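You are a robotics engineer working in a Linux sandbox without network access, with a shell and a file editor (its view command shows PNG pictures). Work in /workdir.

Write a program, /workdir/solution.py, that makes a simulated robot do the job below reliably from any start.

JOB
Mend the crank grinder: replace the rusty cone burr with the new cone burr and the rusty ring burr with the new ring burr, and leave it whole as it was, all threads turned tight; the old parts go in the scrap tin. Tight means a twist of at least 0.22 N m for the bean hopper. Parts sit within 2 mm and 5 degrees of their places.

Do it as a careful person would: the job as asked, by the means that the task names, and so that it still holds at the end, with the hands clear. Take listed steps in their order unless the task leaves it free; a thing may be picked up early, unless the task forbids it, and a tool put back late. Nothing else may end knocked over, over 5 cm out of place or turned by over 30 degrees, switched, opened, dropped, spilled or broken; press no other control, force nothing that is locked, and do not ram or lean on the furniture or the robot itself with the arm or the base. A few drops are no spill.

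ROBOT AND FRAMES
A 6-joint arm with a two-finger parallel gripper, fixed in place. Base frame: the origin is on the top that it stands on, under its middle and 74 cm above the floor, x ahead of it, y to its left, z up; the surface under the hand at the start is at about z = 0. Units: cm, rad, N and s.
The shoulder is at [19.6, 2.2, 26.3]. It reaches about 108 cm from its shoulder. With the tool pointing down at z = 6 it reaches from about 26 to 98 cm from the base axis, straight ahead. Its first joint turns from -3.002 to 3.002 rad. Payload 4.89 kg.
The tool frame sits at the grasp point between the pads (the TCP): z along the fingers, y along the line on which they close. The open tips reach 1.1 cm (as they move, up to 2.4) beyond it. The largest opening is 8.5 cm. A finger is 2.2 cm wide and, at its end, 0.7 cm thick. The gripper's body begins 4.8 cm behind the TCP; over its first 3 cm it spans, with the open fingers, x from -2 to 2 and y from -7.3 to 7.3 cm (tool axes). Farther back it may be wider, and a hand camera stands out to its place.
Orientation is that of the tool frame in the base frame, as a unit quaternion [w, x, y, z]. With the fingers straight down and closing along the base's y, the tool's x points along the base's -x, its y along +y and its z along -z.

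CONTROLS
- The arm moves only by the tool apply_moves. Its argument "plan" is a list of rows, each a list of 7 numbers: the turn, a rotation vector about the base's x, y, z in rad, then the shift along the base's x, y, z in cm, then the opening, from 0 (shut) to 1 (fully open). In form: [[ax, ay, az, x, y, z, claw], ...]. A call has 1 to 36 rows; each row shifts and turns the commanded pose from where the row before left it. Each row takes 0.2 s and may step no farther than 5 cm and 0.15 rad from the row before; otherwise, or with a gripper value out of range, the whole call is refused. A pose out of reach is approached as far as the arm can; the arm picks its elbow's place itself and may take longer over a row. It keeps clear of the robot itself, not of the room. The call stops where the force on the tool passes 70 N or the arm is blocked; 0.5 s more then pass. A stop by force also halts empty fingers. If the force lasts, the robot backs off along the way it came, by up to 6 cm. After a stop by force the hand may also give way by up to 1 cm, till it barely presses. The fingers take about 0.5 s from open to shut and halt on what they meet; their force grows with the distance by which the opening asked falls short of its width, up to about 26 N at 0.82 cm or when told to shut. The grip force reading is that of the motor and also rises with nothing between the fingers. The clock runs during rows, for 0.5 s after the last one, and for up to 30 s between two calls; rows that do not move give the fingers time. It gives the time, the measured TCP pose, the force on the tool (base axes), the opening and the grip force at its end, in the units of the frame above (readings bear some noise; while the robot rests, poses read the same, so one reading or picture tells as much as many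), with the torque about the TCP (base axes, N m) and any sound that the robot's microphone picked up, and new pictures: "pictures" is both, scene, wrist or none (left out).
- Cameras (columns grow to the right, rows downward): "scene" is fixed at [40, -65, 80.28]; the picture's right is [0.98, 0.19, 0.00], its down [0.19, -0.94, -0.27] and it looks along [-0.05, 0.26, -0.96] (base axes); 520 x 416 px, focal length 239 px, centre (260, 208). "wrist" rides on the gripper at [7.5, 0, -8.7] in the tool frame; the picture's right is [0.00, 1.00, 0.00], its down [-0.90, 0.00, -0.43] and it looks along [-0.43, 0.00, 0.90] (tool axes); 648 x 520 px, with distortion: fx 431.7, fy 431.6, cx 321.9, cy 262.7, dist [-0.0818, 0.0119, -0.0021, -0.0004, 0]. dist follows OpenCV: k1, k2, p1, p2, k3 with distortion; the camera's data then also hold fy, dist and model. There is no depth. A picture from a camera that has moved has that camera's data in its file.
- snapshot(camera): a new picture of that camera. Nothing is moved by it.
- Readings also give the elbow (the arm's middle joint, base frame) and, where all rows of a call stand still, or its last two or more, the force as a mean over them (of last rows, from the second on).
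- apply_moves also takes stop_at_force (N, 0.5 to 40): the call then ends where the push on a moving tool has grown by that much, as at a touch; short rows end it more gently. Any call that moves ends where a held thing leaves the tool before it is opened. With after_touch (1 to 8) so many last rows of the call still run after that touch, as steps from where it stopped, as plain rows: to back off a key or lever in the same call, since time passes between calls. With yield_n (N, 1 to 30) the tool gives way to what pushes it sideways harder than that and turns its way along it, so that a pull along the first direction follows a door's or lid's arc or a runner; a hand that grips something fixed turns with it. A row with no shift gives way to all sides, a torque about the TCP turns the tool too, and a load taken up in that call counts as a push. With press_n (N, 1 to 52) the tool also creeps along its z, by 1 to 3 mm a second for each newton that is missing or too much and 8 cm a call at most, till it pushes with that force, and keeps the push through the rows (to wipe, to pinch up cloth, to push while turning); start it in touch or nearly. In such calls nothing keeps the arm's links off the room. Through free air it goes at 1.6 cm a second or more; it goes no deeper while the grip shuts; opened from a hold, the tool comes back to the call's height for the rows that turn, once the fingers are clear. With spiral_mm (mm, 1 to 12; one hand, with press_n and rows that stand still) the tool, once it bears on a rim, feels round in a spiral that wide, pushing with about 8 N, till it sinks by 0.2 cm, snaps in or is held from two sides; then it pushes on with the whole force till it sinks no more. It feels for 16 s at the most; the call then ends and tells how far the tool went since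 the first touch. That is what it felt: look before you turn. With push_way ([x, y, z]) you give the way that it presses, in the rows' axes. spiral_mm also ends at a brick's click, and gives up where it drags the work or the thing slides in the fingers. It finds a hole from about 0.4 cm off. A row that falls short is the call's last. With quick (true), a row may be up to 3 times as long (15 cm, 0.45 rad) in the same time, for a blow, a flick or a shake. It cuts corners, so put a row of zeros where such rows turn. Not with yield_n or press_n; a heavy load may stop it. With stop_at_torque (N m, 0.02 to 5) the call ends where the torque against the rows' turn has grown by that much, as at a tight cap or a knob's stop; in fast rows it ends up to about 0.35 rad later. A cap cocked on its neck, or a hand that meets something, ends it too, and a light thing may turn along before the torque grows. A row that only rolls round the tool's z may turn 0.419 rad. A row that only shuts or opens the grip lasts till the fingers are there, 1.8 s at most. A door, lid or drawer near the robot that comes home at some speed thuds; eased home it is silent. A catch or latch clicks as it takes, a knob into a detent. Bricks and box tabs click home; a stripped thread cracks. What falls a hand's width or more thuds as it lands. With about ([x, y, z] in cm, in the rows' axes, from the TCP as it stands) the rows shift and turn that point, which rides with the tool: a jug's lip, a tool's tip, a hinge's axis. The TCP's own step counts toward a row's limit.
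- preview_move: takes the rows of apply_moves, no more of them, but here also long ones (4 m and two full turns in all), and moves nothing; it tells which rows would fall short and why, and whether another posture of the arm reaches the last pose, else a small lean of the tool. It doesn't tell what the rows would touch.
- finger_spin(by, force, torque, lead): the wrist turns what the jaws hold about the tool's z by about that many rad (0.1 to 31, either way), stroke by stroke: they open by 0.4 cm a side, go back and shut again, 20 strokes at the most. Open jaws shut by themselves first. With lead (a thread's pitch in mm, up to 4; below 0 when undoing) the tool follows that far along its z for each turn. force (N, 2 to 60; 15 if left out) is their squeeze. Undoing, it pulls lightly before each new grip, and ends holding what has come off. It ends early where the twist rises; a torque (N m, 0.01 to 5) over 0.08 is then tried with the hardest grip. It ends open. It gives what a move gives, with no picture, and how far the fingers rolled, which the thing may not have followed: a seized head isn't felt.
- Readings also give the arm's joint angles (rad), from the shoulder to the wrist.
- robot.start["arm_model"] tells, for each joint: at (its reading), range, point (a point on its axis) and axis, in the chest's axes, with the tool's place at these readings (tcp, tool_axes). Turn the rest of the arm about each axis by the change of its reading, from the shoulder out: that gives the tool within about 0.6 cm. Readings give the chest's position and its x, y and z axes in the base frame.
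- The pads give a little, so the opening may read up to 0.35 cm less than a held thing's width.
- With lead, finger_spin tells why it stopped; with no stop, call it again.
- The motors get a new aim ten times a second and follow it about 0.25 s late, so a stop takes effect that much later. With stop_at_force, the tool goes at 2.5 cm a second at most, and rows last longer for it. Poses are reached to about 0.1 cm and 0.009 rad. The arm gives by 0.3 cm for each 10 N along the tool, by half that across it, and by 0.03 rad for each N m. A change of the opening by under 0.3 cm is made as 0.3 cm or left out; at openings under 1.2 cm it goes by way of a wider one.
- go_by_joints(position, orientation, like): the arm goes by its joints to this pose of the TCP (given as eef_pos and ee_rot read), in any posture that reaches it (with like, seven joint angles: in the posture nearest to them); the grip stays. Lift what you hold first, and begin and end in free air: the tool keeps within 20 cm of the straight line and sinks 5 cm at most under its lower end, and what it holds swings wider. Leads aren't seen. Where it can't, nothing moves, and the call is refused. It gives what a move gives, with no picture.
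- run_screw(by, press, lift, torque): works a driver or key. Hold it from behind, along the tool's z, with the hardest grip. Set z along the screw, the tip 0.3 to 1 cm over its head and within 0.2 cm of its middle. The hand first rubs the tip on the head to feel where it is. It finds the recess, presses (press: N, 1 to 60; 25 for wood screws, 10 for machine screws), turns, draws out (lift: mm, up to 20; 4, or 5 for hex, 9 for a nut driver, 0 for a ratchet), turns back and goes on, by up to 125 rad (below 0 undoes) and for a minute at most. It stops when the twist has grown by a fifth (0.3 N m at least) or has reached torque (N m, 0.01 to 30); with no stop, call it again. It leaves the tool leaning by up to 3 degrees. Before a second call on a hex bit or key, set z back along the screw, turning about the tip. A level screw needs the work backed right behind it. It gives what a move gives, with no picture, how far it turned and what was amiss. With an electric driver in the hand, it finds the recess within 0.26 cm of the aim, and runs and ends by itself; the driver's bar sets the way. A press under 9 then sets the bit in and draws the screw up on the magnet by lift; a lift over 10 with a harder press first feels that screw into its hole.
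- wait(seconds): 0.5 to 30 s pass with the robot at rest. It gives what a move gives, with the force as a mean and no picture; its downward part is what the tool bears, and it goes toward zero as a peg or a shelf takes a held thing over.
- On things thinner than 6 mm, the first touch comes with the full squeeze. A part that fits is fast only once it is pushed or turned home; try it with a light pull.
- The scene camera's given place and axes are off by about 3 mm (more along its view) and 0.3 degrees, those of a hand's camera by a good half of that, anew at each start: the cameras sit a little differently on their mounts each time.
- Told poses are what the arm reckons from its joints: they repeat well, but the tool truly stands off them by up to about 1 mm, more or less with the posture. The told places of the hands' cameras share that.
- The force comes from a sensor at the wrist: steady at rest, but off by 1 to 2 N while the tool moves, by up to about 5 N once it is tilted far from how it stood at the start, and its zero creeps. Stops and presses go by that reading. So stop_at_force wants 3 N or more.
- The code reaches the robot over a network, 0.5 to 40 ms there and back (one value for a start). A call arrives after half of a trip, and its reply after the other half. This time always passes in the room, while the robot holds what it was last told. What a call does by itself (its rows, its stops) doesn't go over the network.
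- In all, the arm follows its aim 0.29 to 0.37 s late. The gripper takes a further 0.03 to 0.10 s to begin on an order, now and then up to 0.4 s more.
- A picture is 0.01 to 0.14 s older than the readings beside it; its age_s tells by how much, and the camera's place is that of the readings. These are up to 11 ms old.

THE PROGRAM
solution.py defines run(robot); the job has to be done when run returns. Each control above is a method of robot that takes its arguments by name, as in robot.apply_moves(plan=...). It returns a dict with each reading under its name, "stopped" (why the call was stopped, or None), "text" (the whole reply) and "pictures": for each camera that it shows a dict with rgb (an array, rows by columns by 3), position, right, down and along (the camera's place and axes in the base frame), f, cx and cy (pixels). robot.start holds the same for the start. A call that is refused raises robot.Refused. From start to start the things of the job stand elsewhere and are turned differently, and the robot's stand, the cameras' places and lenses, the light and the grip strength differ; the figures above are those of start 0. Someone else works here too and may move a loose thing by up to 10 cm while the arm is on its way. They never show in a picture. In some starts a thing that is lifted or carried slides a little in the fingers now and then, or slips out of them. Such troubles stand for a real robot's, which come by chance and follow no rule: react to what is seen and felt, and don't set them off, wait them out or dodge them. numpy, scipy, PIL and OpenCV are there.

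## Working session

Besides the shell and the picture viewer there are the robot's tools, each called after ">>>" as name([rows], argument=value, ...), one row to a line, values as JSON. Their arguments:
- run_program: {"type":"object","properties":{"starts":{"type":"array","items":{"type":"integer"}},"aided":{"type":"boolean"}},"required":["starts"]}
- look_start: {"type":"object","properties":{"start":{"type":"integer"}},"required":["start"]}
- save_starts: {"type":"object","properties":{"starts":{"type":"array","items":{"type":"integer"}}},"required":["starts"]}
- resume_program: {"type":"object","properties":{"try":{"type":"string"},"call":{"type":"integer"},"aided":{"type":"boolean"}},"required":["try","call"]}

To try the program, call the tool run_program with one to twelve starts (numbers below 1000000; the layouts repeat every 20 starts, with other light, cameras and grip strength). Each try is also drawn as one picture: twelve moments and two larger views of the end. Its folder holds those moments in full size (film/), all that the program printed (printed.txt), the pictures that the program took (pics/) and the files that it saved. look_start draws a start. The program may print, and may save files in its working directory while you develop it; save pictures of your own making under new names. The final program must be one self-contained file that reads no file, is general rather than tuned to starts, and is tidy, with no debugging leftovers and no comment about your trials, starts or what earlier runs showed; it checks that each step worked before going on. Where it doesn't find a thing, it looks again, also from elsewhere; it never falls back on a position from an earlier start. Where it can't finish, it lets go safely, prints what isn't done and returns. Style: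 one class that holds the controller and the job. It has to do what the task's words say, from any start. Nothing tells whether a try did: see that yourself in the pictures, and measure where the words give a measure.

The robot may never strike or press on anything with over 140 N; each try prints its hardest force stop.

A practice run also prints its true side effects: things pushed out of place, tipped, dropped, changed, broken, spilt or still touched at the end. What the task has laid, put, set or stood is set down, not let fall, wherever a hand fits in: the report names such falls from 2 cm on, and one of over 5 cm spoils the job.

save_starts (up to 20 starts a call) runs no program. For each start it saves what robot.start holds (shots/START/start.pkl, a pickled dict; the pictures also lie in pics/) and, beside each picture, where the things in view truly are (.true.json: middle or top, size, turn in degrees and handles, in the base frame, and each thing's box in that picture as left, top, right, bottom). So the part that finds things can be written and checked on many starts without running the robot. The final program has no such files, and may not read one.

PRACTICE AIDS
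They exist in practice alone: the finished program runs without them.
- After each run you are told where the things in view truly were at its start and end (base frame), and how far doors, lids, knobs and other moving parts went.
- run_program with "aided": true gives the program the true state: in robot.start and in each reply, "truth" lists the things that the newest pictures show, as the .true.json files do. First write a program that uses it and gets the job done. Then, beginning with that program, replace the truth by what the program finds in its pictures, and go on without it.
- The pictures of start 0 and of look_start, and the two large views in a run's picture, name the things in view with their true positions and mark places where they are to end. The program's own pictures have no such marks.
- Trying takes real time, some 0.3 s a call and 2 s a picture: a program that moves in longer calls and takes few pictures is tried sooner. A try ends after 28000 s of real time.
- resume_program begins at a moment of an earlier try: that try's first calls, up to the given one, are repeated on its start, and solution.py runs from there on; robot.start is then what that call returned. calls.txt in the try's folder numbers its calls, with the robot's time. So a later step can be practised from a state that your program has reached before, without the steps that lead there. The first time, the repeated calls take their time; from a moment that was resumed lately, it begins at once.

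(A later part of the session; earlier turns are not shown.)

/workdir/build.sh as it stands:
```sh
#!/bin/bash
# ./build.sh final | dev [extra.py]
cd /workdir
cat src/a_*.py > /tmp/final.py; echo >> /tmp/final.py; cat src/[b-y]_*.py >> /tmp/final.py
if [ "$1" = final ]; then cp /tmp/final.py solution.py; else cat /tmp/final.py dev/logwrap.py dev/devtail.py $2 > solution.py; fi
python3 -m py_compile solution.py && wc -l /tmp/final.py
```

```bash
cd /workdir && cat src/b_arm.py src/c_vision.py
```

```text
class GrinderMender:
    """Sees the grinder and its parts, moves the arm and does the repair."""

    def __init__(self, robot):
        self.robot = robot
        self.mount = np.zeros(6)
        self.chance = np.random.default_rng(0)
        self.setbacks = 0
        self.claw = 1.0
        self.held = self.grip = self.tool = self.opening = None
        self.read(robot.start)
        self.aim = self.tool
        self.table = thing("table", [TABLE], known=True)
        self.board = thing("board", [BOARD, LABEL])
        self.leaflet = thing("leaflet", LEAFLET)
        self.grinder = thing("grinder", GRINDER)
        self.tin = thing("scrap tin", [TIN_RIM, TIN_FLOOR, *TIN_WALLS])
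        self.parts = [thing(name, rusty="rusty" in name, fastened=False, views=[], **kind) for name, kind in (
            ("bean hopper", HOPPER_KIND), ("rusty ring burr", RING_KIND), ("rusty cone burr", CONE_KIND),
            ("new cone burr", CONE_KIND), ("new ring burr", RING_KIND))]
        self.hopper, self.old_ring, self.old_cone, self.new_cone, self.new_ring = self.parts

    def standing(self, *without):
        """The things known to stand on the board or the table."""
        left_out = [body.name for body in (*without, self.held) if body]
        return [body for body in (self.grinder, self.tin, self.leaflet, *self.parts)
                if body.known and body.name not in left_out]

    # Moving

    def read(self, reply):
        w, x, y, z = reply["ee_rot"]
        self.tool = pose(reply["eef_pos"], Rotation.from_quat([x, y, z, w]).as_matrix())
        self.opening = reply["width"]
        if self.held:
            put(self.held, compose(self.tool, self.grip))

    def grips(self, part):
        """Whether the fingers stand as far apart as the part is wide."""
        radii = part.shapes[0].outer[:, 1]
        return 2 * radii.min() - 0.4 < self.opening < 2 * radii.max() + 0.9

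    def send(self, rows, **options):
        """Runs the rows and gives the reply; anything but a clean run or a touch asked for is a setback."""
        reply = self.robot.apply_moves(plan=[[*map(float, row), self.claw] for row in rows], **options)
        self.read(reply)
        aim, stopped = self.aim, reply["stopped"] or ""
        for row in rows:
            aim = pose(aim.place + row[3:], rot(row[:3]) @ aim.axes)
        lag, twist = self.tool.place - aim.place, rotvec(self.tool.axes @ aim.axes.T)
        led = stopped or "press_n" in options
        followed = not led and np.linalg.norm(lag) < 0.5 and np.linalg.norm(twist) < 0.05
        self.aim = pose(aim.place + 0.4 * lag, rot(0.4 * twist) @ aim.axes) if followed else self.tool
        if self.held and "left the tool" in stopped:
            self.read(self.robot.wait(seconds=1))
        if self.held and not self.grips(self.held):
            self.held.known, self.held = False, None
            raise Setback("it slipped out of the fingers")
        if any(sign in stopped for sign in ("left the tool", "limit", "blocked")):
            raise Setback(stopped)
        if not led and np.linalg.norm(lag) > 1.5:
            raise Setback("the arm fell short")
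        return reply

    def follow(self, poses, **options):
        """Moves through the poses; tells whether a touch ended the move."""
        rows = rows_along(poses)
        return any(self.send(rows[k:k + 36], **options)["stopped"] for k in range(0, len(rows), 36))

    def move(self, goal, step=3.5, **options):
        return self.follow(path(self.aim, goal, step, 0.14), **options)

    def set_opening(self, opening):
        claw = float(np.clip(opening / FULL_OPENING, 0, 1))
        if claw != self.claw:
            self.claw = claw
            self.send(np.zeros((1, 6)))

    def spin(self, way, **options):
        """Turns the hopper along its thread, 1 to tighten and -1 to undo; tells why that stopped, if it did."""
        turned, stopped = 0, None
        while not stopped and turned < 30:
            reply = self.robot.finger_spin(by=way * (31 - turned), force=30, lead=way * THREAD_PITCH_MM, **options)
            turned += max(abs(reply.get("fingers rolled", 0)), 5)
            stopped = reply["stopped"]
            self.read(reply)
        self.aim = self.tool
        self.claw = 0.0 if "still held" in (stopped or "") else min(self.opening / FULL_OPENING, 1.0)
        return stopped or ""

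    # Planning

    def gaps(self, tools, opening, bodies, load=False):
        """How far hand, wrist and, with load, the held part stay from each of the bodies at all these poses."""
        points = hand_points(round(opening, 1))
        if load and self.held:
            points = np.vstack([points, to_world(self.grip, skin(self.held.shapes[0], 1.2))])
        points = np.vstack([to_world(tool, points) for tool in tools])
        links = np.vstack([link_points(tool) for tool in tools])
        return np.array([min(distance(body, points).min(), distance(body, links).min() - LINK_RADIUS)
                         for body in bodies])

    def obstacles(self, *without):
        return [self.table, *[self.board] * self.board.known, *self.standing(*without)]

    def route(self, goal):
        """The corners of a way up, across and down to goal."""
        far = np.linalg.norm((goal.place - self.aim.place)[:2]) > 4
        height = max(self.aim.place[2], goal.place[2], TRAVEL_HEIGHT * far)
        while True:
            ends = [raised(end, height - end.place[2]) for end in (self.aim, goal)]
            if height > 45 or self.gaps(path(*ends, 2, 0.3), self.opening, self.obstacles(), True).min() > 2:
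                return [*ends, goal]
            height += 1.5

    def travel(self, goal):
        for corner in self.route(goal):
            if abs(rows_along([self.aim, corner]) * [10, 10, 10, 1, 1, 1]).max() > 0.1:
                self.move(corner)

    def reaches(self, goal, standoff):
        turns = [self.aim, *self.route(backed(goal, standoff)), goal]
        poses = [self.aim] + [p for a, b in zip(turns, turns[1:]) for p in path(a, b, 12, 0.6)[1:]]
        reply = self.robot.preview_move(plan=[[*map(float, row), self.claw] for row in rows_along(poses)[:36]])
        return "row" not in str(reply.get("would fall short"))

    def choose(self, options, standoff=0.0, least=0.08, target=None):
        """The best of the options (cost, tool pose, openings) that the arm reaches with the hand clear.

        The hand comes in along its fingers from standoff, at the first of the openings, round target.
        """
        bodies, roll_now = self.obstacles(target), roll_of(self.aim)
        queue = []
        for k, (cost, tool, _) in enumerate(options):
            roll = roll_of(tool)
            if abs(roll) < MOST_ROLL:
                variety = self.chance.random() * min(self.setbacks, 3) * 0.5
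                queue.append((cost + 0.2 * abs(roll - roll_now) + variety, k, False))
        heapq.heapify(queue)
        previews = 0
        while queue and previews < 60:
            cost, k, clear = heapq.heappop(queue)
            _, tool, openings = options[k]
            if clear:
                previews += 1
                if self.reaches(tool, standoff):
                    return tool, openings[0]
                continue
            way = [backed(tool, length) for length in np.linspace(0, standoff, 3)]
            way += [raised(way[-1], height) for height in (4, 8)]
            gaps = np.minimum(self.gaps(way, openings[0], bodies), self.gaps([tool], openings[-1], bodies))
            if gaps.min() > least and (not target or self.gaps(way[:2], openings[0], [target])[0] > 0.1):
                heapq.heappush(queue, (cost + 0.7 * (np.maximum(least + 1.5 - gaps, 0) ** 2).sum(), k, True))
        raise Setback("the hand finds no clear way")

    # Seeing

    def make_view(self, picture, covers=None):
        """Undistorts a picture and finds its edges; for the hand camera, covers are sets of points to mask."""
        lens = np.array([[picture["f"], 0, picture["cx"]],
                         [0, picture.get("fy", picture["f"]), picture["cy"]], [0, 0, 1]])
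        rgb = np.float32(picture["rgb"])
        size = rgb.shape[1::-1]
        maps = cv2.initUndistortRectifyMap(lens, picture.get("dist"), None, lens, size, cv2.CV_32FC1)
        rgb = np.maximum(cv2.remap(rgb, *maps, cv2.INTER_CUBIC, borderMode=cv2.BORDER_REPLICATE), 0)
        view = SimpleNamespace(lens=lens, size=np.array(size), rgb=rgb, on_hand=covers is not None,
                               position=np.array(picture["position"], float), free=np.ones(size[::-1], np.uint8),
                               axes=np.stack([picture[key] for key in ("right", "down", "along")], 1))
        for points in covers or ():
            cv2.fillConvexPoly(view.free, cv2.convexHull(np.int32(self.project(view, points))), 0)
        view.free = cv2.erode(view.free, np.ones((7, 7), np.uint8), borderType=cv2.BORDER_CONSTANT, borderValue=0)
        smooth = cv2.GaussianBlur(np.sqrt(rgb + 16), (0, 0), 1.0)
        dx, dy = (cv2.Scharr(smooth, cv2.CV_32F, *order) for order in ((1, 0), (0, 1)))
        energy = (dx * dx + dy * dy).sum(2)
        noise = np.percentile(energy[view.free > 0], 35) + 0.05
        doubled = np.dstack([(dx * dx - dy * dy).sum(2), 2 * (dx * dy).sum(2)]) * view.free[..., None]
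        view.edges = np.float32(doubled / noise)
        view.field = np.float32(doubled / (energy + 4 * noise)[..., None]).view(np.complex64)[..., 0]
        return view

    def camera(self, view):
        """The camera's place and the matrix that takes offsets from it to homogeneous pixels."""
        mount = self.mount if view.on_hand else np.zeros(6)
        return view.position + view.axes @ mount[:3], view.lens @ (view.axes @ rot(mount[3:])).T

    def project(self, view, points):
        eye, matrix = self.camera(view)
        spots = (points - eye) @ matrix.T
        return spots[..., :2] / np.maximum(spots[..., 2:], 0.5)

    def pixel(self, view, image, points):
        """The image's values where the points are seen; the border stands for all that lies outside."""
        column, row = np.moveaxis(np.int32(np.clip(self.project(view, points) + 0.5, 0, view.size - 1)), -1, 0)
        return image[row, column]

    def trace(self, view, body, others=()):
        """The body's edge points in view, their pixels and the normals there, as complex numbers."""
        points, tangents = outline(body, self.camera(view)[0], [b for b in others if b.name != body.name])
        pixels = self.project(view, points)
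        along = unit(self.project(view, points + 0.01 * tangents) - pixels)
        return points, pixels, along[:, 1] - 1j * along[:, 0]

    def rating(self, views, body, others=()):
        """How well the views' edges follow the body's outline (-1 to 1), and how many points tell."""
        votes = []
        for view in views:
            points, _, normals = self.trace(view, body, others)
            free = self.pixel(view, view.free, points) > 0
            votes.extend((self.pixel(view, view.field, points) / normals ** 2).real[free])
        return sum(votes) / (len(votes) + 10), len(votes)

    def is_rusty(self, views, part):
        points = to_world(part, skin(part.shapes[0], 0.5) * [0.9, 0.9, 1])
        colours = np.vstack([self.pixel(view, view.rgb, points)[self.pixel(view, view.free, points) > 0]
                             for view in views]) + 4
        return len(colours) > 0 and np.median(np.log(colours[:, 0] / colours[:, 1])) > RUST_REDNESS

    def match(self, view, body, others, reach):
        """Seeks an edge within reach pixels across each outline point.

        Gives the points, how their pixels move across the edge as they move, the edges' offsets and weights.
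        """
        points, pixels, normals = self.trace(view, body, others)
        keep = self.pixel(view, view.free, points) > 0
        points, pixels, normals = points[keep], pixels[keep], normals[keep]
        if not len(points):
            return points, points, np.zeros(0), np.zeros(0)
        across = np.stack([normals.real, normals.imag], 1)
        steps = np.arange(-np.ceil(reach) - 1, np.ceil(reach) + 1.5)
        spots = np.float32(pixels[:, None] + steps[:, None] * across[:, None])
        edges = cv2.remap(view.edges, spots, None, cv2.INTER_CUBIC).view(np.complex64)[..., 0]
        aligned = (edges / normals[:, None] ** 2).real
        strength = np.sqrt(np.maximum(aligned, 0))
        before, here, after = strength[:, :-2], strength[:, 1:-1], strength[:, 2:]
        peak = (here > before) & (here >= after) & (here > 1.8) & (aligned > 0.7 * abs(edges))[:, 1:-1]
        offset = steps[1:-1] + 0.5 * (after - before) / np.maximum(2 * here - before - after, 1e-6)
        weight = peak * here ** 2 / (here ** 2 + 16)
        best = np.arange(len(points)), (weight * np.exp(-(steps[1:-1] / reach) ** 2)).argmax(1)
        eye, matrix = self.camera(view)
        slope = across @ matrix[:2] - (across * pixels).sum(1)[:, None] * matrix[2]
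        return points, slope / ((points - eye) @ matrix[2])[:, None], offset[best] * peak[best], weight[best]

    def fit(self, views, bodies, others=(), reach=4.0, calibrate=False):
        """Moves the bodies till their outlines lie on the views' edges.

        bodies are pairs of a body and the spread of its present place and turn along its own axes.
        With calibrate the hand camera's place on its mount is fitted as well.
        """
        count = 6 * len(bodies) + 6
        spread = np.concatenate([s for _, s in bodies] + [MOUNT_SPREAD if calibrate else [1e-6] * 6])
        moved = np.append(np.zeros(count - 6), self.mount * calibrate)
        for span in (*np.geomspace(reach, 1.5, 6), 1.5, 1.5):
            normal, pull = np.diag(spread ** -2.0), -moved * spread ** -2.0
            for view in views:
                eye = self.camera(view)[0]
                for k, (body, _) in enumerate(bodies):
                    points, slope, offset, weight = self.match(view, body, others, span)
                    rows = np.zeros((len(points), count))
                    rows[:, 6 * k:6 * k + 6] = np.hstack([slope @ body.axes,
                                                          np.cross(points - body.place, slope) @ body.axes])
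                    rows[:, -6:] = -np.hstack([slope @ view.axes, np.cross(points - eye, slope) @ view.axes])
                    weighted = rows.T * weight / (1 + (2.5 * offset / span) ** 2)
                    normal += weighted @ rows
                    pull += weighted @ offset
            step = np.linalg.solve(normal, pull)
            moved += step
            for (body, _), change in zip(bodies, step.reshape(-1, 6)):
                body.place, body.axes = to_world(body, change[:3]), body.axes @ rot(change[3:])
            if calibrate:
                self.mount = moved[-6:].copy()

    def scan(self, views, body, spots, postures, others=()):
        """Tries the body on each spot in each posture, a pair of axes and the offset from origin to spot.

        Gives the best placings, best first.
        """
        tiles = np.unique(spots // [6, 6, 8], axis=0, return_inverse=True)[1].ravel()
        lift = UP * body.shapes[0].middle[2]
        sights = [(self.pixel(view, view.free, spots + lift) > 0) & ~hidden(others, spots + lift, self.camera(view)[0])
                  for view in views]
        found = []
        for tile in range(tiles.max() + 1):
            here = spots[tiles == tile]
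            seen = [(view, sight[tiles == tile]) for view, sight in zip(views, sights) if sight[tiles == tile].any()]
            for axes, offset in postures if seen else ():
                trial = thing(body.name, body.shapes, here.mean(0) - offset, axes)
                votes = sum(sight * self.votes(view, trial, here - here.mean(0)) for view, sight in seen)
                scores = votes / (sum(sight for _, sight in seen) + 0.5)
                trial.place = here[scores.argmax()] - offset
                found.append((scores.max(), trial))
        return [trial for _, trial in sorted(found, key=lambda pair: -pair[0])]

    def votes(self, view, body, shifts):
        """The support for the body's outline after each of the shifts."""
        points, _, normals = self.trace(view, body)
        every = 1 + len(points) // 70
        eye, matrix = self.camera(view)
        u, v, w = (np.float32(shifts @ row)[:, None] + np.float32((points[::every] - eye) @ row) for row in matrix)
        maps = (np.clip(coordinate / np.maximum(w, 1), -9, 9999) for coordinate in (u, v))
        field = cv2.remap(view.field[..., None].view(np.float32), *maps, cv2.INTER_LINEAR)
        return (field.view(np.complex64)[..., 0] @ np.complex64(normals[::every] ** -2)).real / (u.shape[1] + 2)

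    def colour_guesses(self, view, places):
        """Those places, with their turns, at which the view shows most like grinder, board, label and table."""
        red, green, blue = np.moveaxis(cv2.GaussianBlur(view.rgb, (0, 0), 1.0) + 8, 2, 0)
        looks = np.dstack([3 * np.log((green + blue) / (2 * red)), np.log(green)])
        board = grid(np.linspace(-22.8, 22.8, 13), np.linspace(-14.3, 16.3, 9), [BOARD_TOP])
        board = board[(abs(board[:, 0]) > 21) | (abs(board[:, 1] - 1) > 14)]
        patches = [(board, (0, 0)), (board * [1.13, 1.18, 0], (-1.1, 0.2)),
                   (grid((-20, -17, -14), np.linspace(-6, 8, 5), [BOARD_TOP]), (0, 0.65)),
                   (grid((-2.5, 0, 2.5), (4.5, 6, 7.5), [SEAT]), (2.2, -0.6)),
                   (grid((-4.5, 4.5), (-5, 0, 4, 8), [PLATE_TOP]), (2.2, -0.6))]
        points = np.vstack([patch for patch, _ in patches])
        pattern = np.vstack([np.tile(look, (len(patch), 1)) for patch, look in patches])
        pattern -= pattern.mean(0)
        found = []
        for yaw in np.arange(0, 2 * np.pi, 0.1):
            spots = places[:, None] + points @ rot(UP * yaw).T
            free = self.pixel(view, view.free, spots)[..., None] > 0
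            seen = free * self.pixel(view, looks, spots)
            seen = free * (seen - seen.sum(1, keepdims=True) / (free.sum(1, keepdims=True) + 1e-6))
            scores = (seen * pattern).sum((1, 2)) / np.sqrt((seen ** 2).sum((1, 2)) + 5)
            found += [(scores[k], pose(places[k], rot(UP * yaw))) for k in np.argsort(-scores)[:3]]
        guesses = []
        for _, guess in sorted(found, key=lambda pair: -pair[0]):
            if all(np.linalg.norm(guess.place - other.place) > 6 or abs(rotvec(guess.axes.T @ other.axes)[2]) > 0.3
                   for other in guesses):
                guesses.append(guess)
        return guesses[:5]

    def seek_board(self, view, middle, reach):
        """The pose at which the board's and the label's edges fit the view best, and its rating."""
        steps = np.arange(-reach, reach, 1 + reach / 60)
        places = [middle[0], middle[1], 0] + grid(steps, steps, [0])
        places = places[abs(np.linalg.norm(places, axis=1) - 62) < 33]
        best = (0, None)
        for guess in self.colour_guesses(view, places) if len(places) else ():
            for frame in (guess, compose(guess, pose(2 * BOARD.middle * [1, 1, 0], rot(UP * np.pi)))):
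                board = thing("board", self.board.shapes, frame.place, frame.axes)
                span = 2.5 * view.lens[0, 0] / np.linalg.norm(view.position - board.place)
                for pixels in (span, span / 2):
                    self.fit([view], [(board, (2, 2, 1e-3, 1e-4, 1e-4, 0.1))], reach=max(pixels, 2))
                best = max(best, (self.rating([view], board)[0], board), key=lambda pair: pair[0])
        return best
```

```bash
cd /workdir && cat src/d_finding.py
```

```text
    # Finding

    def look(self):
        """A view from the hand camera at rest; the pose of a held part is measured from it on the way."""
        picture = self.send(np.zeros((1, 6)), pictures="wrist")["pictures"]["wrist"]
        covers = [to_world(self.tool, corners(shape)) for shape in finger_boxes(self.opening)]
        if self.held:
            self.measure_grip(self.make_view(picture, covers))
            covers.append(to_world(self.held, skin(self.held.shapes[0], 1.2)))
        return self.make_view(picture, covers)

    def measure_grip(self, view):
        """Notes where the held part sits between the fingers, in which it may have slid or tipped."""
        part = self.held
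        trials = [thing(part.name, part.shapes, part.place, part.axes)]
        spread = (0.15, 0.04, 0.15, 0.004, 0.05, 1e-4)
        self.fit([view], [(trials[0], spread)], reach=3)
        if self.rating([view], trials[0])[0] < GOOD:
            pivot = UP * part.grip_heights[0]
            slides = grid(np.arange(-1, 1.01, 0.08), [0], np.arange(-0.8, 2 * part.bite + 1.2, 0.08))
            tipped = [part.axes @ rot([0, angle, 0]) for angle in np.arange(-0.7, 0.71, 0.05)]
            trials += self.scan([view], part, to_world(part, pivot) + slides @ self.tool.axes.T,
                                [(axes, axes @ pivot) for axes in tipped])[:6]
            for trial in trials[1:]:
                self.fit([view], [(trial, spread)], reach=3)
        ratings = np.array([self.rating([view], trial)[0] for trial in trials])
        ratings[0] += 0.05
        if ratings.max() > FAIR:
            put(part, trials[ratings.argmax()])
            self.grip = compose(inverse(self.tool), part)

    def look_at(self, point, length, count):
        """Views of a point from about that far, from count different sides."""
        if not self.held:
            self.set_opening(FULL_OPENING)
        screens = [body for body in self.standing() if distance(body, point) > 0.3]
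        around = point + grid((-1.5, 1.5), (-1.5, 1.5), [0])
        views, taken = [], []
        for _ in range(count):
            options = []
            for yaw, farther in grid(np.arange(16) * np.pi / 8, (0, 4, 8, 14)):
                axes = rot(UP * yaw) @ DOWN
                eye = point - axes @ CAMERA_SIGHT * (length + farther)
                apart = min([np.linalg.norm(rotvec(axes.T @ other)) for other in taken] + [2.0])
                cost = 0.15 * farther + 6 * hidden(screens, around, eye).mean() - 2 * apart
                options.append((cost, pose(eye - axes @ CAMERA_PLACE, axes), [self.opening]))
            goal, _ = self.choose(options, least=8 if self.held else 2.2)
            self.travel(goal)
            taken.append(goal.axes)
            views.append(self.look())
        return views

    def ground(self, middle, reach, step, tops):
        """Spots round middle, each on the table or the last of the tops (body, box) that lies there."""
        steps = np.arange(-reach, reach, step)
        spots = [middle[0], middle[1], 0] + grid(steps, steps, [0])
        for body, top in tops:
            local = to_local(body, spots)
            over = (abs(local - top.middle) < top.half)[:, :2].all(1)
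            local[:, 2] = top.middle[2] + top.half[2]
            spots[over, 2] = to_world(body, local[over])[:, 2]
        return spots

    def track(self, views):
        """Checks grinder and tin against the views and follows them; tells whether both were where believed."""
        stayed = True
        for body, spread in ((self.grinder, (0.3, 0.3, 1e-3, 1e-4, 1e-4, 0.04)),
                             (self.tin, (0.3, 0.3, 0.1, 0.02, 0.02, 0.04))):
            others = self.standing(body)
            if body.known and self.rating(views, body, others)[1] < 30:
                continue
            trials = [thing(body.name, body.shapes, body.place, body.axes)]
            self.fit(views, [(trials[0], spread)], others, reach=6)
            if self.rating(views, trials[0], others)[0] < FAIR:
                others = [other for other in others if not self.on_axis(other, 1.0)]
                spots = self.ground(body.place, 13, 0.3, [(self.board, BOARD)] * (body is self.tin))
                turned = [(rot(UP * angle) @ body.axes, 0 * UP) for angle in np.arange(-0.7, 0.71, 0.05)]
                trials += self.scan(views[-2:], body, spots, turned, others)[:4]
                for trial in trials[1:]:
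                    self.fit(views, [(trial, spread)], others, reach=6)
            ratings = [self.rating(views, trial, others)[0] for trial in trials]
            best = trials[np.argmax(ratings)]
            body.known = max(ratings) > FAIR
            stayed &= body.known and np.linalg.norm(best.place - body.place) < 0.6
            if body.known and body is self.grinder:
                self.shift_grinder(best, views)
            elif body.known:
                put(body, best)
        return stayed

    def shift_grinder(self, found, views):
        """Takes on the grinder's new pose, best told by its neck, and moves what sits in it along."""
        neck, others = thing("grinder", [NECK], found.place, found.axes), self.standing(self.grinder)
        close = [view for view in views if np.linalg.norm(view.position - middle_of(neck)) < NEAR + 5]
        self.fit(close, [(neck, (0.1, 0.1, 1e-3, 1e-4, 1e-4, 1e-4))], others, reach=3)
        rating, count = self.rating(close, neck, others)
        if rating > FAIR and count > 40:
            found = neck
        elif np.linalg.norm(found.place - self.grinder.place) < 0.15:
            return
        if np.linalg.norm(found.place - self.grinder.place) > 0.3:
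            for part in others:
                if self.on_axis(part, 1.0):
                    put(part, compose(found, compose(inverse(self.grinder), part)))
        put(self.grinder, found)

    def on_axis(self, body, within):
        x, y, z = to_local(self.grinder, body.place)
        return np.hypot(x, y) < within and z > SEAT - 1

    def find_fixtures(self):
        for body in (self.grinder, self.tin):
            for length in (FAR, OVERVIEW):
                if not body.known:
                    self.track(self.look_at(middle_of(body), length, 2))
            if not body.known:
                raise Setback(f"the {body.name} is not to be seen")

    def refine(self, part, trial, views):
        """Fits a trial pose of the part to the views; gives its rating, or 0 if it shows another part."""
        others = self.standing(part)
        self.fit(views, [(trial, (0.3, 0.3, 0.3, 0.15, 0.15, 1e-4))], others, reach=3)
        if tilt_of(trial) < 0.045:
            put(trial, pose(middle_of(trial) - part.shapes[0].middle, np.eye(3)))
            self.fit(views, [(trial, (0.1, 0.1, 0.1, 1e-4, 1e-4, 1e-4))], others, reach=2)
        return self.rating(views, trial, others)[0] * (self.is_rusty(views, trial) == part.rusty or part is self.hopper)

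    def search(self, part, views, middle, reach, tilts, step=0.2):
        """Seeks the part round middle, resting on anything at any of the tilts; gives the best rating and pose."""
        tops = [(self.board, BOARD), (self.grinder, PLATE)] + [(self.tin, TIN_FLOOR)] * self.tin.known
        head = to_world(self.grinder, np.vstack([
            grid(np.arange(-4.2, 4.2, step), np.arange(-4.2, 8.7, step), [SEAT]),
            grid(np.arange(-2.8, 2.8, step), np.arange(-2.8, 2.8, step), np.arange(SEAT + 0.3, 15.6, 0.3))]))
        spots = np.vstack([self.ground(middle, reach, step, tops), head[(abs(head - middle)[:, :2] < reach).all(1)]])
        postures = [(axes, lowest_point(part, axes)) for axes in leanings(tilts)]
        trials = self.scan(views, part, spots, postures, self.standing(part))[:12]
        return max([(self.refine(part, trial, views), trial) for trial in trials] + [(0, part)],
                   key=lambda pair: pair[0])

    def inspect(self, part):
        """Measures the part from close by where it is believed to be; tells whether it is there."""
        part.views = self.look_at(middle_of(part), NEAR, 2)
        self.track(part.views)
        trial = thing(part.name, part.shapes, part.place, part.axes)
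        best = self.refine(part, trial, part.views), trial
        for tilts in ([0], np.linspace(0, np.pi, 19)):
            if best[0] < GOOD:
                reach = 0.8 + np.linalg.norm(part.shapes[0].half)
                best = max(best, self.search(part, part.views, middle_of(part), reach, tilts, 0.15),
                           key=lambda pair: pair[0])
        part.known = best[0] > FAIR
        if part.known:
            put(part, best[1])
        return part.known

    def locate(self, part):
        """Finds the part: where it was last, else round there, else farther and farther away."""
        if part.known and self.inspect(part):
            return
        last = middle_of(part) * [1, 1, 0] + 3 * UP
        areas = to_world(self.board, grid(np.arange(-36, 37, 18), np.arange(-36, 19, 18), [3]))
        for middle in [last, *sorted(areas, key=lambda area: np.linalg.norm(area - last))]:
            if not 25 < np.linalg.norm(middle) < 100 or distance(self.leaflet, middle) < 0:
                continue
            views = self.look_at(middle, FAR, 3)
            self.track(views)
            searches = [[0], [part.lying, np.pi], np.linspace(0.22, 2.7, 12)]
            for tilts in searches[:3 if np.linalg.norm(middle - last) < 20 else 2]:
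                rating, trial = self.search(part, views, middle, 13, tilts)
                if rating > (FAINT if len(tilts) > 2 else FAIR):
                    put(part, trial)
                    if self.inspect(part):
                        return
        raise RuntimeError(f"the {part.name} is nowhere to be seen")

    def overviews(self):
        """Views in which to seek the board: from the fixed camera, and from the hand as it goes round."""
        yield self.make_view(self.robot.start["pictures"]["scene"])
        bearing = np.arctan2(self.tool.place[1], self.tool.place[0])
        yield self.look()
        for angle in sorted(np.arange(-1.8, 1.9, 0.6), key=lambda angle: abs(angle - bearing)):
            yield from self.look_at(rot(UP * angle) @ [58, 0, 5], OVERVIEW, 1)
            yield self.make_view(self.robot.snapshot(camera="scene")["pictures"]["scene"])

    def find_board(self):
        """Finds the board and gives the hand camera's view of it."""
        for overview in self.overviews():
            rating, guess = self.seek_board(overview, (0, 0), 95)
            if rating > FAINT:
                views = self.look_at(guess.place + 5 * UP, OVERVIEW, 1)
                rating, board = self.seek_board(views[0], guess.place, 10)
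                if rating > FAIR:
                    put(self.board, board)
                    put(self.leaflet, board)
                    self.board.known = self.leaflet.known = True
                    return views
        raise RuntimeError("the grinder is nowhere to be seen")

    def survey(self):
        """Finds everything, and how the hand camera sits on its mount by rolling it over the hopper."""
        views = self.find_board()
        put(self.grinder, self.board)
        put(self.tin, compose(self.board, pose((17.5, -3, BOARD_TOP), np.eye(3))))
        above = self.board.place + 30 * UP
        for roll in (-2.3, -0.8, 0.8, 2.3):
            self.travel(pose(above, wrist_frame(above, -UP)[0] @ rot(UP * roll)))
            views.append(self.look())
        flat = (0.5, 0.5, 0.02, 1e-4, 1e-4, 0.02)
        self.fit(views, [(self.board, flat)], [self.grinder], reach=8, calibrate=True)
        put(self.grinder, self.board)
        self.track(views)
        self.find_fixtures()
        for part in (self.hopper, self.old_ring, self.old_cone):
            put(part, raised(self.grinder, part.sits))
            part.known = True
        self.fit(views, [(self.hopper, (0.2, 0.2, 0.03, 1e-4, 1e-4, 1e-4))], reach=5)
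        if self.rating(views, self.hopper)[0] > FAINT:
            self.fit(views, [(self.board, flat), (self.hopper, (0.2, 0.2, 0.03, 1e-4, 1e-4, 1e-4))],
                     [self.grinder, self.hopper], reach=4, calibrate=True)
        label = to_world(self.board, LABEL.middle)
        views = views[1:] + self.look_at(label, FAR + 4, 2)
        for part in (self.new_cone, self.new_ring):
            rating, trial = self.search(part, views, self.board.place, 34, [0])
            part.known = rating > FAIR
            put(part, trial if part.known else pose(label, np.eye(3)))
            if not part.known:
                self.locate(part)
```

```bash
cd /workdir && cat src/e_job.py; cat dev/devtail.py dev/logwrap.py
```

```text
    # Handling

    def standoff(self, part):
        """How far the hand must draw back for its tips to be well clear of the part."""
        return 2 * part.shapes[0].half[2] - part.grip_heights[0] + part.bite + 2.5

    def skew(self):
        """The angle between the held part's axis and the fingers."""
        return np.arccos(np.clip(-self.grip.axes[2, 2], -1, 1))

    def grasps(self, part):
        """Ways to take the part across its axis; from straight above it is best."""
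        axis, profile = part.axes[:, 2], part.shapes[0].outer
        level = unit(np.cross(UP, axis)) if abs(axis[2]) < 0.999 else unit(np.cross([1, 0, 0], axis))
        options = []
        for around, slant in grid(np.arange(24) * np.pi / 12, np.radians(np.arange(-170, 181, 10))):
            closing = rot(axis * around) @ level
            along = -rot(closing * slant) @ axis
            lean = np.arccos(np.clip(-along[2], -1, 1))
            if lean > MOST_LEAN or (slant and self.on_axis(part, 0.5) and tilt_of(part) < 0.1):
                continue
            height = np.interp(abs(slant), (0, np.pi / 2, np.pi), part.grip_heights)
            width = 2 * np.interp(height - part.bite, *profile.T)
            place = part.place + height * axis - (finger_tip(width) - part.bite) * along
            axes = np.stack([np.cross(closing, along), closing, along], 1)
            cost = lean if part.rusty else 0.5 * lean + 3 * bool(slant) + 2 * abs(slant)
            for higher, spare in grid((0, 0.3, 0.6) if slant else [0], (2.4, 1.1)):
                options.append((cost + 0.3 * abs(slant) + 2 * higher - 0.6 * spare, pose(place + UP * higher, axes),
                                [min(width + spare, FULL_OPENING), width]))
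        return options

    def pick_up(self, part):
        standoff = self.standoff(part)
        grasp, opening = self.choose(self.grasps(part), standoff, target=part)
        self.travel(backed(grasp, standoff))
        self.set_opening(opening)
        view, before = self.look(), part.place
        stayed = self.track([view])
        self.fit([*part.views, view], [(part, (0.1, 0.1, 0.1, 1e-3, 1e-3, 1e-4))], self.standing(), reach=3)
        if not stayed or self.rating([view], part, self.standing())[0] < FAINT:
            raise Setback("something has been moved")
        grasp.place += part.place - before
        self.move(backed(grasp, standoff - 1))
        if self.move(grasp, 0.5, stop_at_force=7):
            raise Setback("the hand met something on its way in")
        part.fastened = False
        if part is self.hopper and self.on_axis(part, 0.5):
            self.set_opening(0)
            self.take_hold(part)
            self.held = None
            if "come off" not in self.spin(-1):
                raise Setback("it has not come off its thread")
            put(part, compose(self.tool, self.grip))
        self.set_opening(0)
        self.take_hold(part)
        self.move(backed(self.aim, standoff), 2)

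    def take_hold(self, part):
        """Checks that the shut fingers hold the part, which they centre and square between them."""
        if not self.grips(part):
            raise Setback("the fingers missed it")
        axis = unit(part.axes[:, 2] @ self.tool.axes * [1, 0, 1])
        axes = np.stack([np.cross([0, 1, 0], axis), [0, 1, 0], axis], 1)
        middle = to_local(self.tool, middle_of(part)) * [1, 0, 1]
        self.held, self.grip = part, pose(middle - axes @ part.shapes[0].middle, axes)

    def bring_over(self, targets, height):
        """Carries the held part to that height over the best of the targets (cost, pose), and gives that one."""
        part, standoff = self.held, self.standoff(self.held)
        options = [(cost, compose(target, inverse(self.grip)), [min(self.opening + 1.2, FULL_OPENING), self.opening])
                   for cost, target in targets]
        goal, _ = self.choose([option for option in options if -option[1].axes[2, 2] > np.cos(MOST_LEAN)], standoff)
        target, grip = compose(goal, self.grip), self.grip
        self.travel(raised(goal, height))
        if not self.track([self.look()]):
            raise Setback("something has been moved")
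        if abs(rotvec(grip.axes.T @ self.grip.axes)).max() > 0.06 or np.linalg.norm(grip.place - self.grip.place) > 0.4:
            raise Setback(f"the {part.name} has shifted in the fingers")
        return target

    def lower(self, target, beyond, force=4):
        """Lowers the held part till it touches, at most beyond target; tells how far above target it is then."""
        goal = compose(target, inverse(self.grip))
        above = self.aim.place[2] - goal.place[2]
        touched = False
        if above > 1.5:
            self.move(raised(goal, above - 0.3))
            touched = self.move(raised(goal, 0.7), 0.5, stop_at_force=force + 1)
        if not touched:
            self.move(raised(goal, -beyond), 0.2, stop_at_force=force)
        return self.held.place[2] - target.place[2]

    def let_go(self):
        part, self.held = self.held, None
        part.known = True
        self.set_opening(self.opening + 1.2)
        self.move(backed(self.aim, self.standoff(part)), 2)

    def set_down(self, spots, room_wanted):
        """Sets the held part down on a spot with room round it, upright if the hand can, and else lying."""
        part = self.held
        room = np.min([distance(body, spots + UP) for body in self.standing() if body is not self.tin
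                       or not self.in_tin(spots[0])], 0)
        costs = 0.6 * np.maximum(room_wanted - room, 0) + 0.03 * np.linalg.norm(spots - part.place, axis=1)
        targets = []
        for k in [k for k in np.argsort(costs) if room[k] > part.shapes[0].half[0] + 0.4][:12]:
            for penalty, tilt in ((0, 0), (8, part.lying), (8, -part.lying)):
                for yaw in np.arange(16) * np.pi / 8:
                    axes = rot(UP * yaw) @ rot([0, tilt, 0])
                    targets.append((costs[k] + penalty, pose(spots[k] - lowest_point(part, axes), axes)))
        if self.lower(self.bring_over(targets, self.standoff(part)), 1.5) > 0.7:
            raise Setback("something is in the way")
        self.let_go()

    def in_tin(self, point):
        x, y, z = to_local(self.tin, point)
        return abs(x) < TIN_FLOOR.half[0] and abs(y) < TIN_FLOOR.half[1] and z < 5

    def park(self):
        spots = to_world(self.board, grid(np.arange(-20, 21, 2), np.arange(-11.5, 14, 2), [BOARD_TOP]))
        self.set_down(spots[[not self.in_tin(spot) for spot in spots]], 11)

    def scrap(self):
        self.set_down(to_world(self.tin, grid((0, -1.5, 1.5), (-3.4, 0, 3.4), [0.4])), 4.5)

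    def bring_to_axis(self):
        """Lowers the held part onto the burr axis, with room left for the wrist to turn it."""
        part = self.held
        seat = raised(self.grinder, part.sits)
        targets = [pose(seat.place, rot(UP * yaw)) for yaw in np.arange(24) * np.pi / 12]
        targets = [(0, target) for target in targets if 0.5 < abs(roll_of(compose(target, inverse(self.grip)))) < 2.3]
        target = self.bring_over(targets, HOVER_HEIGHT - part.sits)
        self.lower(pose(self.grinder.place + UP * part.meets, target.axes), part.meets - part.sits + 0.4, 5)

    def above_seat(self, part):
        return part.place[2] - part.sits

    def turn(self, angle, step, **options):
        """Turns the held part about its own place; tells whether it met a stop."""
        centre, angles = self.held.place, np.linspace(0, angle, int(abs(angle) / step) + 2)
        return self.follow([pose(centre + rot(UP * a) @ (self.aim.place - centre), rot(UP * a) @ self.aim.axes)
                            for a in angles], **options)

    def feel_for_key(self, way):
        """Turns the held burr under a light push till it sinks onto its key."""
        part, resting = self.held, self.above_seat(self.held)
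        for _ in range(int(part.key_period / 0.4) + 2):
            if self.turn(0.4 * way, 0.04, press_n=5, stop_at_torque=0.1):
                self.turn(-0.04 * way, 0.04)
                return
            if self.above_seat(part) < resting - 0.25 or abs(roll_of(self.aim)) > MOST_ROLL - 0.1:
                return

    def seat(self):
        """Puts the held burr in its place, turned to the middle of its play."""
        part = self.held
        self.bring_to_axis()
        way = np.sign(roll_of(self.aim))
        if self.above_seat(part) > 0.25:
            self.feel_for_key(way)
            self.move(raised(self.aim, -self.above_seat(part) - 0.4), 0.2, stop_at_force=8)
        if self.above_seat(part) > 0.25:
            raise Setback("it does not go home")
        self.move(raised(self.aim, 0.15))
        if self.turn(way * (2 * part.key_play + 0.1), 0.02, stop_at_torque=0.07):
            self.turn(-way * (part.key_play + 0.01), 0.04)
        self.let_go()
        part.fastened = True

    def screw_on(self):
        hopper = self.held
        self.bring_to_axis()
        if hopper.place[2] > hopper.meets + 0.3:
            raise Setback("it does not go onto the neck")
        self.held, hopper.known = None, True
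        if self.skew() > 0.02 or abs(self.grip.place[0]) > 0.1:
            self.set_opening(FULL_OPENING - 1)
            self.move(pose([*self.grinder.place[:2], self.aim.place[2]], rot(swing(self.aim.axes[:, 2], -UP)) @ self.aim.axes))
        hopper.fastened = "torque asked" in self.spin(1, torque=TIGHTENING_TORQUE)
        put(hopper, raised(self.grinder, hopper.sits))
        self.set_opening(FULL_OPENING)
        self.move(backed(self.aim, self.standoff(hopper) + 1), 2)

    def fit_in(self):
        """Installs the held part; one that is held askew is first stood up, to be taken again from above."""
        if self.skew() > 0.1:
            self.park()
        elif self.held is self.hopper:
            self.screw_on()
        else:
            self.seat()

    # The job

    def is_parked(self, part):
        return (tilt_of(part) < 0.1 and part.place[2] < BOARD_TOP + 0.3
                and all(distance(body, middle_of(part)) > 5 for body in self.standing(part)))

    def is_scrapped(self, part):
        points = to_local(self.tin, to_world(part, skin(part.shapes[0], 1.2)))
        return (abs(points[:, :2]) < TIN_FLOOR.half[:2] + 0.2).all() and points[:, 2].min() < 1.0

    def is_installed(self, part):
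        return (part.fastened and self.on_axis(part, 0.2) and tilt_of(part) < 0.06
                and abs(self.above_seat(part)) < 0.2)

    def back_off(self):
        """Frees the hand after a setback and lifts it clear."""
        if not self.held and self.opening > 0.8:
            self.set_opening(max(self.opening + 1.5 * (self.claw == 0), self.claw * FULL_OPENING))
        if self.aim.place[2] < 26:
            self.move(backed(self.aim, 5), 2)

    def carry_out(self, part, deliver, is_done):
        """Takes the part and delivers it, again after any setback, till it is seen to be where it belongs."""
        self.setbacks, troubled = 0, False
        for _ in range(ATTEMPTS):
            try:
                if troubled:
                    self.back_off()
                troubled = False
                self.find_fixtures()
                if not self.held:
                    self.locate(part)
                    if is_done(part):
                        return
                    self.pick_up(part)
                deliver()
            except Setback as reason:
                print(f"Trying again with the {part.name}: {reason}.")
                self.setbacks, troubled = self.setbacks + 1, True
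        raise RuntimeError(f"too many setbacks with the {part.name}")

    def withdraw(self):
        """Sets down whatever is still held and takes the open hand away."""
        for _ in range(3):
            try:
                self.back_off()
                if self.held:
                    self.park()
                self.set_opening(FULL_OPENING)
                self.move(raised(self.aim, max(32 - self.aim.place[2], 0)))
                return
            except (Setback, self.robot.Refused):
                self.setbacks += 1
        print("The hand could not be taken clear.")

    def mend(self):
        steps = [("take the hopper off", self.hopper, self.park, self.is_parked),
                 ("put the rusty ring burr in the tin", self.old_ring, self.scrap, self.is_scrapped),
                 ("put the rusty cone burr in the tin", self.old_cone, self.scrap, self.is_scrapped),
                 ("fit the new cone burr", self.new_cone, self.fit_in, self.is_installed),
                 ("fit the new ring burr", self.new_ring, self.fit_in, self.is_installed),
                 ("screw the hopper on tight", self.hopper, self.fit_in, self.is_installed),
                 ("check that the rusty ring burr is still in the tin", self.old_ring, self.scrap, self.is_scrapped),
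                 ("check that the rusty cone burr is still in the tin", self.old_cone, self.scrap, self.is_scrapped)]
        try:
            self.survey()
            while steps:
                self.carry_out(*steps[0][1:])
                steps.pop(0)
            print("The grinder is mended.")
        except (RuntimeError, Setback, self.robot.Refused) as reason:
            print(f"Stopped: {reason}. Not done: {'; '.join(step[0] for step in steps)}.")
        self.withdraw()


def run(robot):
    GrinderMender(robot).mend()


# ---- development only
import time as _time, pickle as _pickle, traceback as _tb
np.set_printoptions(precision=2, suppress=True, linewidth=200)
def _cmp(m, b):
    name = {'grinder': 'crank grinder', 'board': 'grinder repair board'}.get(b.name, b.name)
    t = m.robot.true.get(name)
    if not t: return '(no truth)'
    c = np.array(t['centre'])
    mine = to_world(b, [0, 1.5, 8.25]) if b.name == 'grinder' else to_world(b, [0, 0, 1.1]) if b.name == 'scrap tin' else middle_of(b)
    return 'err %s tilt %.1f/%s yaw %s z0 %s' % (mine - c, np.degrees(tilt_of(b)), t.get('tilt'), t.get('yaw'), t.get('foot_top_z', [None])[0])
def _trace(name, after):
    f = getattr(GrinderMender, name)
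    def g(self, *a, **k):
        old = self.robot.tag; self.robot.tag = name + ':' + (a[0].name if a and hasattr(a[0], 'name') else self.held.name if self.held else '')
        tag = self.robot.tag; t0 = _time.process_time(); held = self.held
        try: out = f(self, *a, **k)
        finally: self.robot.tag = old
        txt = after(self, a, out, held)
        if txt is not None: print('  [%d p%d t%.0f c%.1f] %s %s' % (len(self.robot.log) - 1, sum(len(r['pictures']) for r in self.robot.log), max(r.get('time', 0) for r in self.robot.log[-3:]), _time.process_time() - t0, tag, txt), flush=True)
        return out
    setattr(GrinderMender, name, g)
def _G(m, b): return to_local(m.board, middle_of(b))
_trace('seek_board', lambda m, a, o, h: '%.2f %s' % (o[0], o[1] and o[1].place))
_trace('survey', lambda m, a, o, h: 'mount %s %s | ' % (m.mount[:3], np.degrees(m.mount[3:])) + ' | '.join(b.name + ' ' + _cmp(m, b) for b in (m.grinder, m.tin, m.hopper, m.new_cone, m.new_ring)))
_trace('search', lambda m, a, o, h: '%d tilts reach %.0f: %.2f at G%s %s' % (len(a[4]), a[3], o[0], _G(m, o[1]), _cmp(m, o[1])))
_trace('inspect', lambda m, a, o, h: '%s %.2f G%s z %.2f %s' % (o, m.rating(a[0].views, a[0], m.standing(a[0]))[0], _G(m, a[0]), a[0].place[2], _cmp(m, a[0])) + (' | grinder ' + _cmp(m, m.grinder) + ' off %s' % to_local(m.grinder, a[0].place)[:2] if m.on_axis(a[0], 1) else ''))
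_trace('track', lambda m, a, o, h: None if o else 'MOVED grinder %s %s tin %s %s' % (m.grinder.known, _cmp(m, m.grinder), m.tin.known, _cmp(m, m.tin)))
_trace('measure_grip', lambda m, a, o, h: '%.2f grip %s skew %.1f %s' % (m.rating([a[0]], h)[0], m.grip.place, np.degrees(m.skew()), _cmp(m, h)))
_trace('pick_up', lambda m, a, o, h: 'w %.2f grip %s skew %.1f lean %.0f roll %.1f' % (m.opening, m.grip.place, np.degrees(m.skew()), 180 - np.degrees(tilt_of(m.tool)), roll_of(m.tool)))
_trace('lower', lambda m, a, o, h: 'above %.2f z %.2f' % (o, h.place[2]))
_trace('turn', lambda m, a, o, h: None if not o and 'press' in str(m.robot.log[-1]['kw']) else '%.2f %s roll %.3f above %.2f T %s %s' % (a[0], o, roll_of(m.tool), m.above_seat(h), m.robot.log[-1]['ft_torque'], (m.robot.log[-1]['stopped'] or '')[:50]))
_trace('spin', lambda m, a, o, h: '%s %s' % (o, [r.get('fingers rolled') for r in m.robot.log[-3:] if r['call'] == 'finger_spin']))
def run(robot):
    t0 = _time.time(); r = Logged(robot); m = GrinderMender(r)
    try:
        _prepare(m)
        m.mend()
    except Exception: _tb.print_exc()
    finally: r.save(); print('real %.0f cpu %.0f' % (_time.time() - t0, _time.process_time()))
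def _prepare(m): pass


class Logged:
    """Development only: records every reply."""
    def __init__(self, robot):
        self._r = robot; self.start = robot.start; self.Refused = robot.Refused
        self.log = []; self.tag = ''; self.true = {}; self.n = 0; self._note('start', {}, robot.start)
    def _note(self, name, kw, out):
        rec = {k: v for k, v in out.items() if k != 'pictures'}
        rec['pictures'] = {c: {k: v for k, v in p.items() if k != 'rgb'} for c, p in (out.get('pictures') or {}).items()}
        rec['call'] = name; rec['kw'] = kw; rec['tag'] = self.tag
        self.log.append(rec)
        for t in out.get('truth') or []:
            if 'centre' in t: self.true[t['name']] = t
    def save(self):
        import pickle
        pickle.dump(self.log, open('log.pkl', 'wb'))
    def __getattr__(self, name):
        f = getattr(self._r, name)
        def g(**kw):
            out = f(**kw); self._note(name, kw, out); return out
        return g
```

```bash
cd /workdir && ./build.sh dev
```

```text
1178 /tmp/final.py
```

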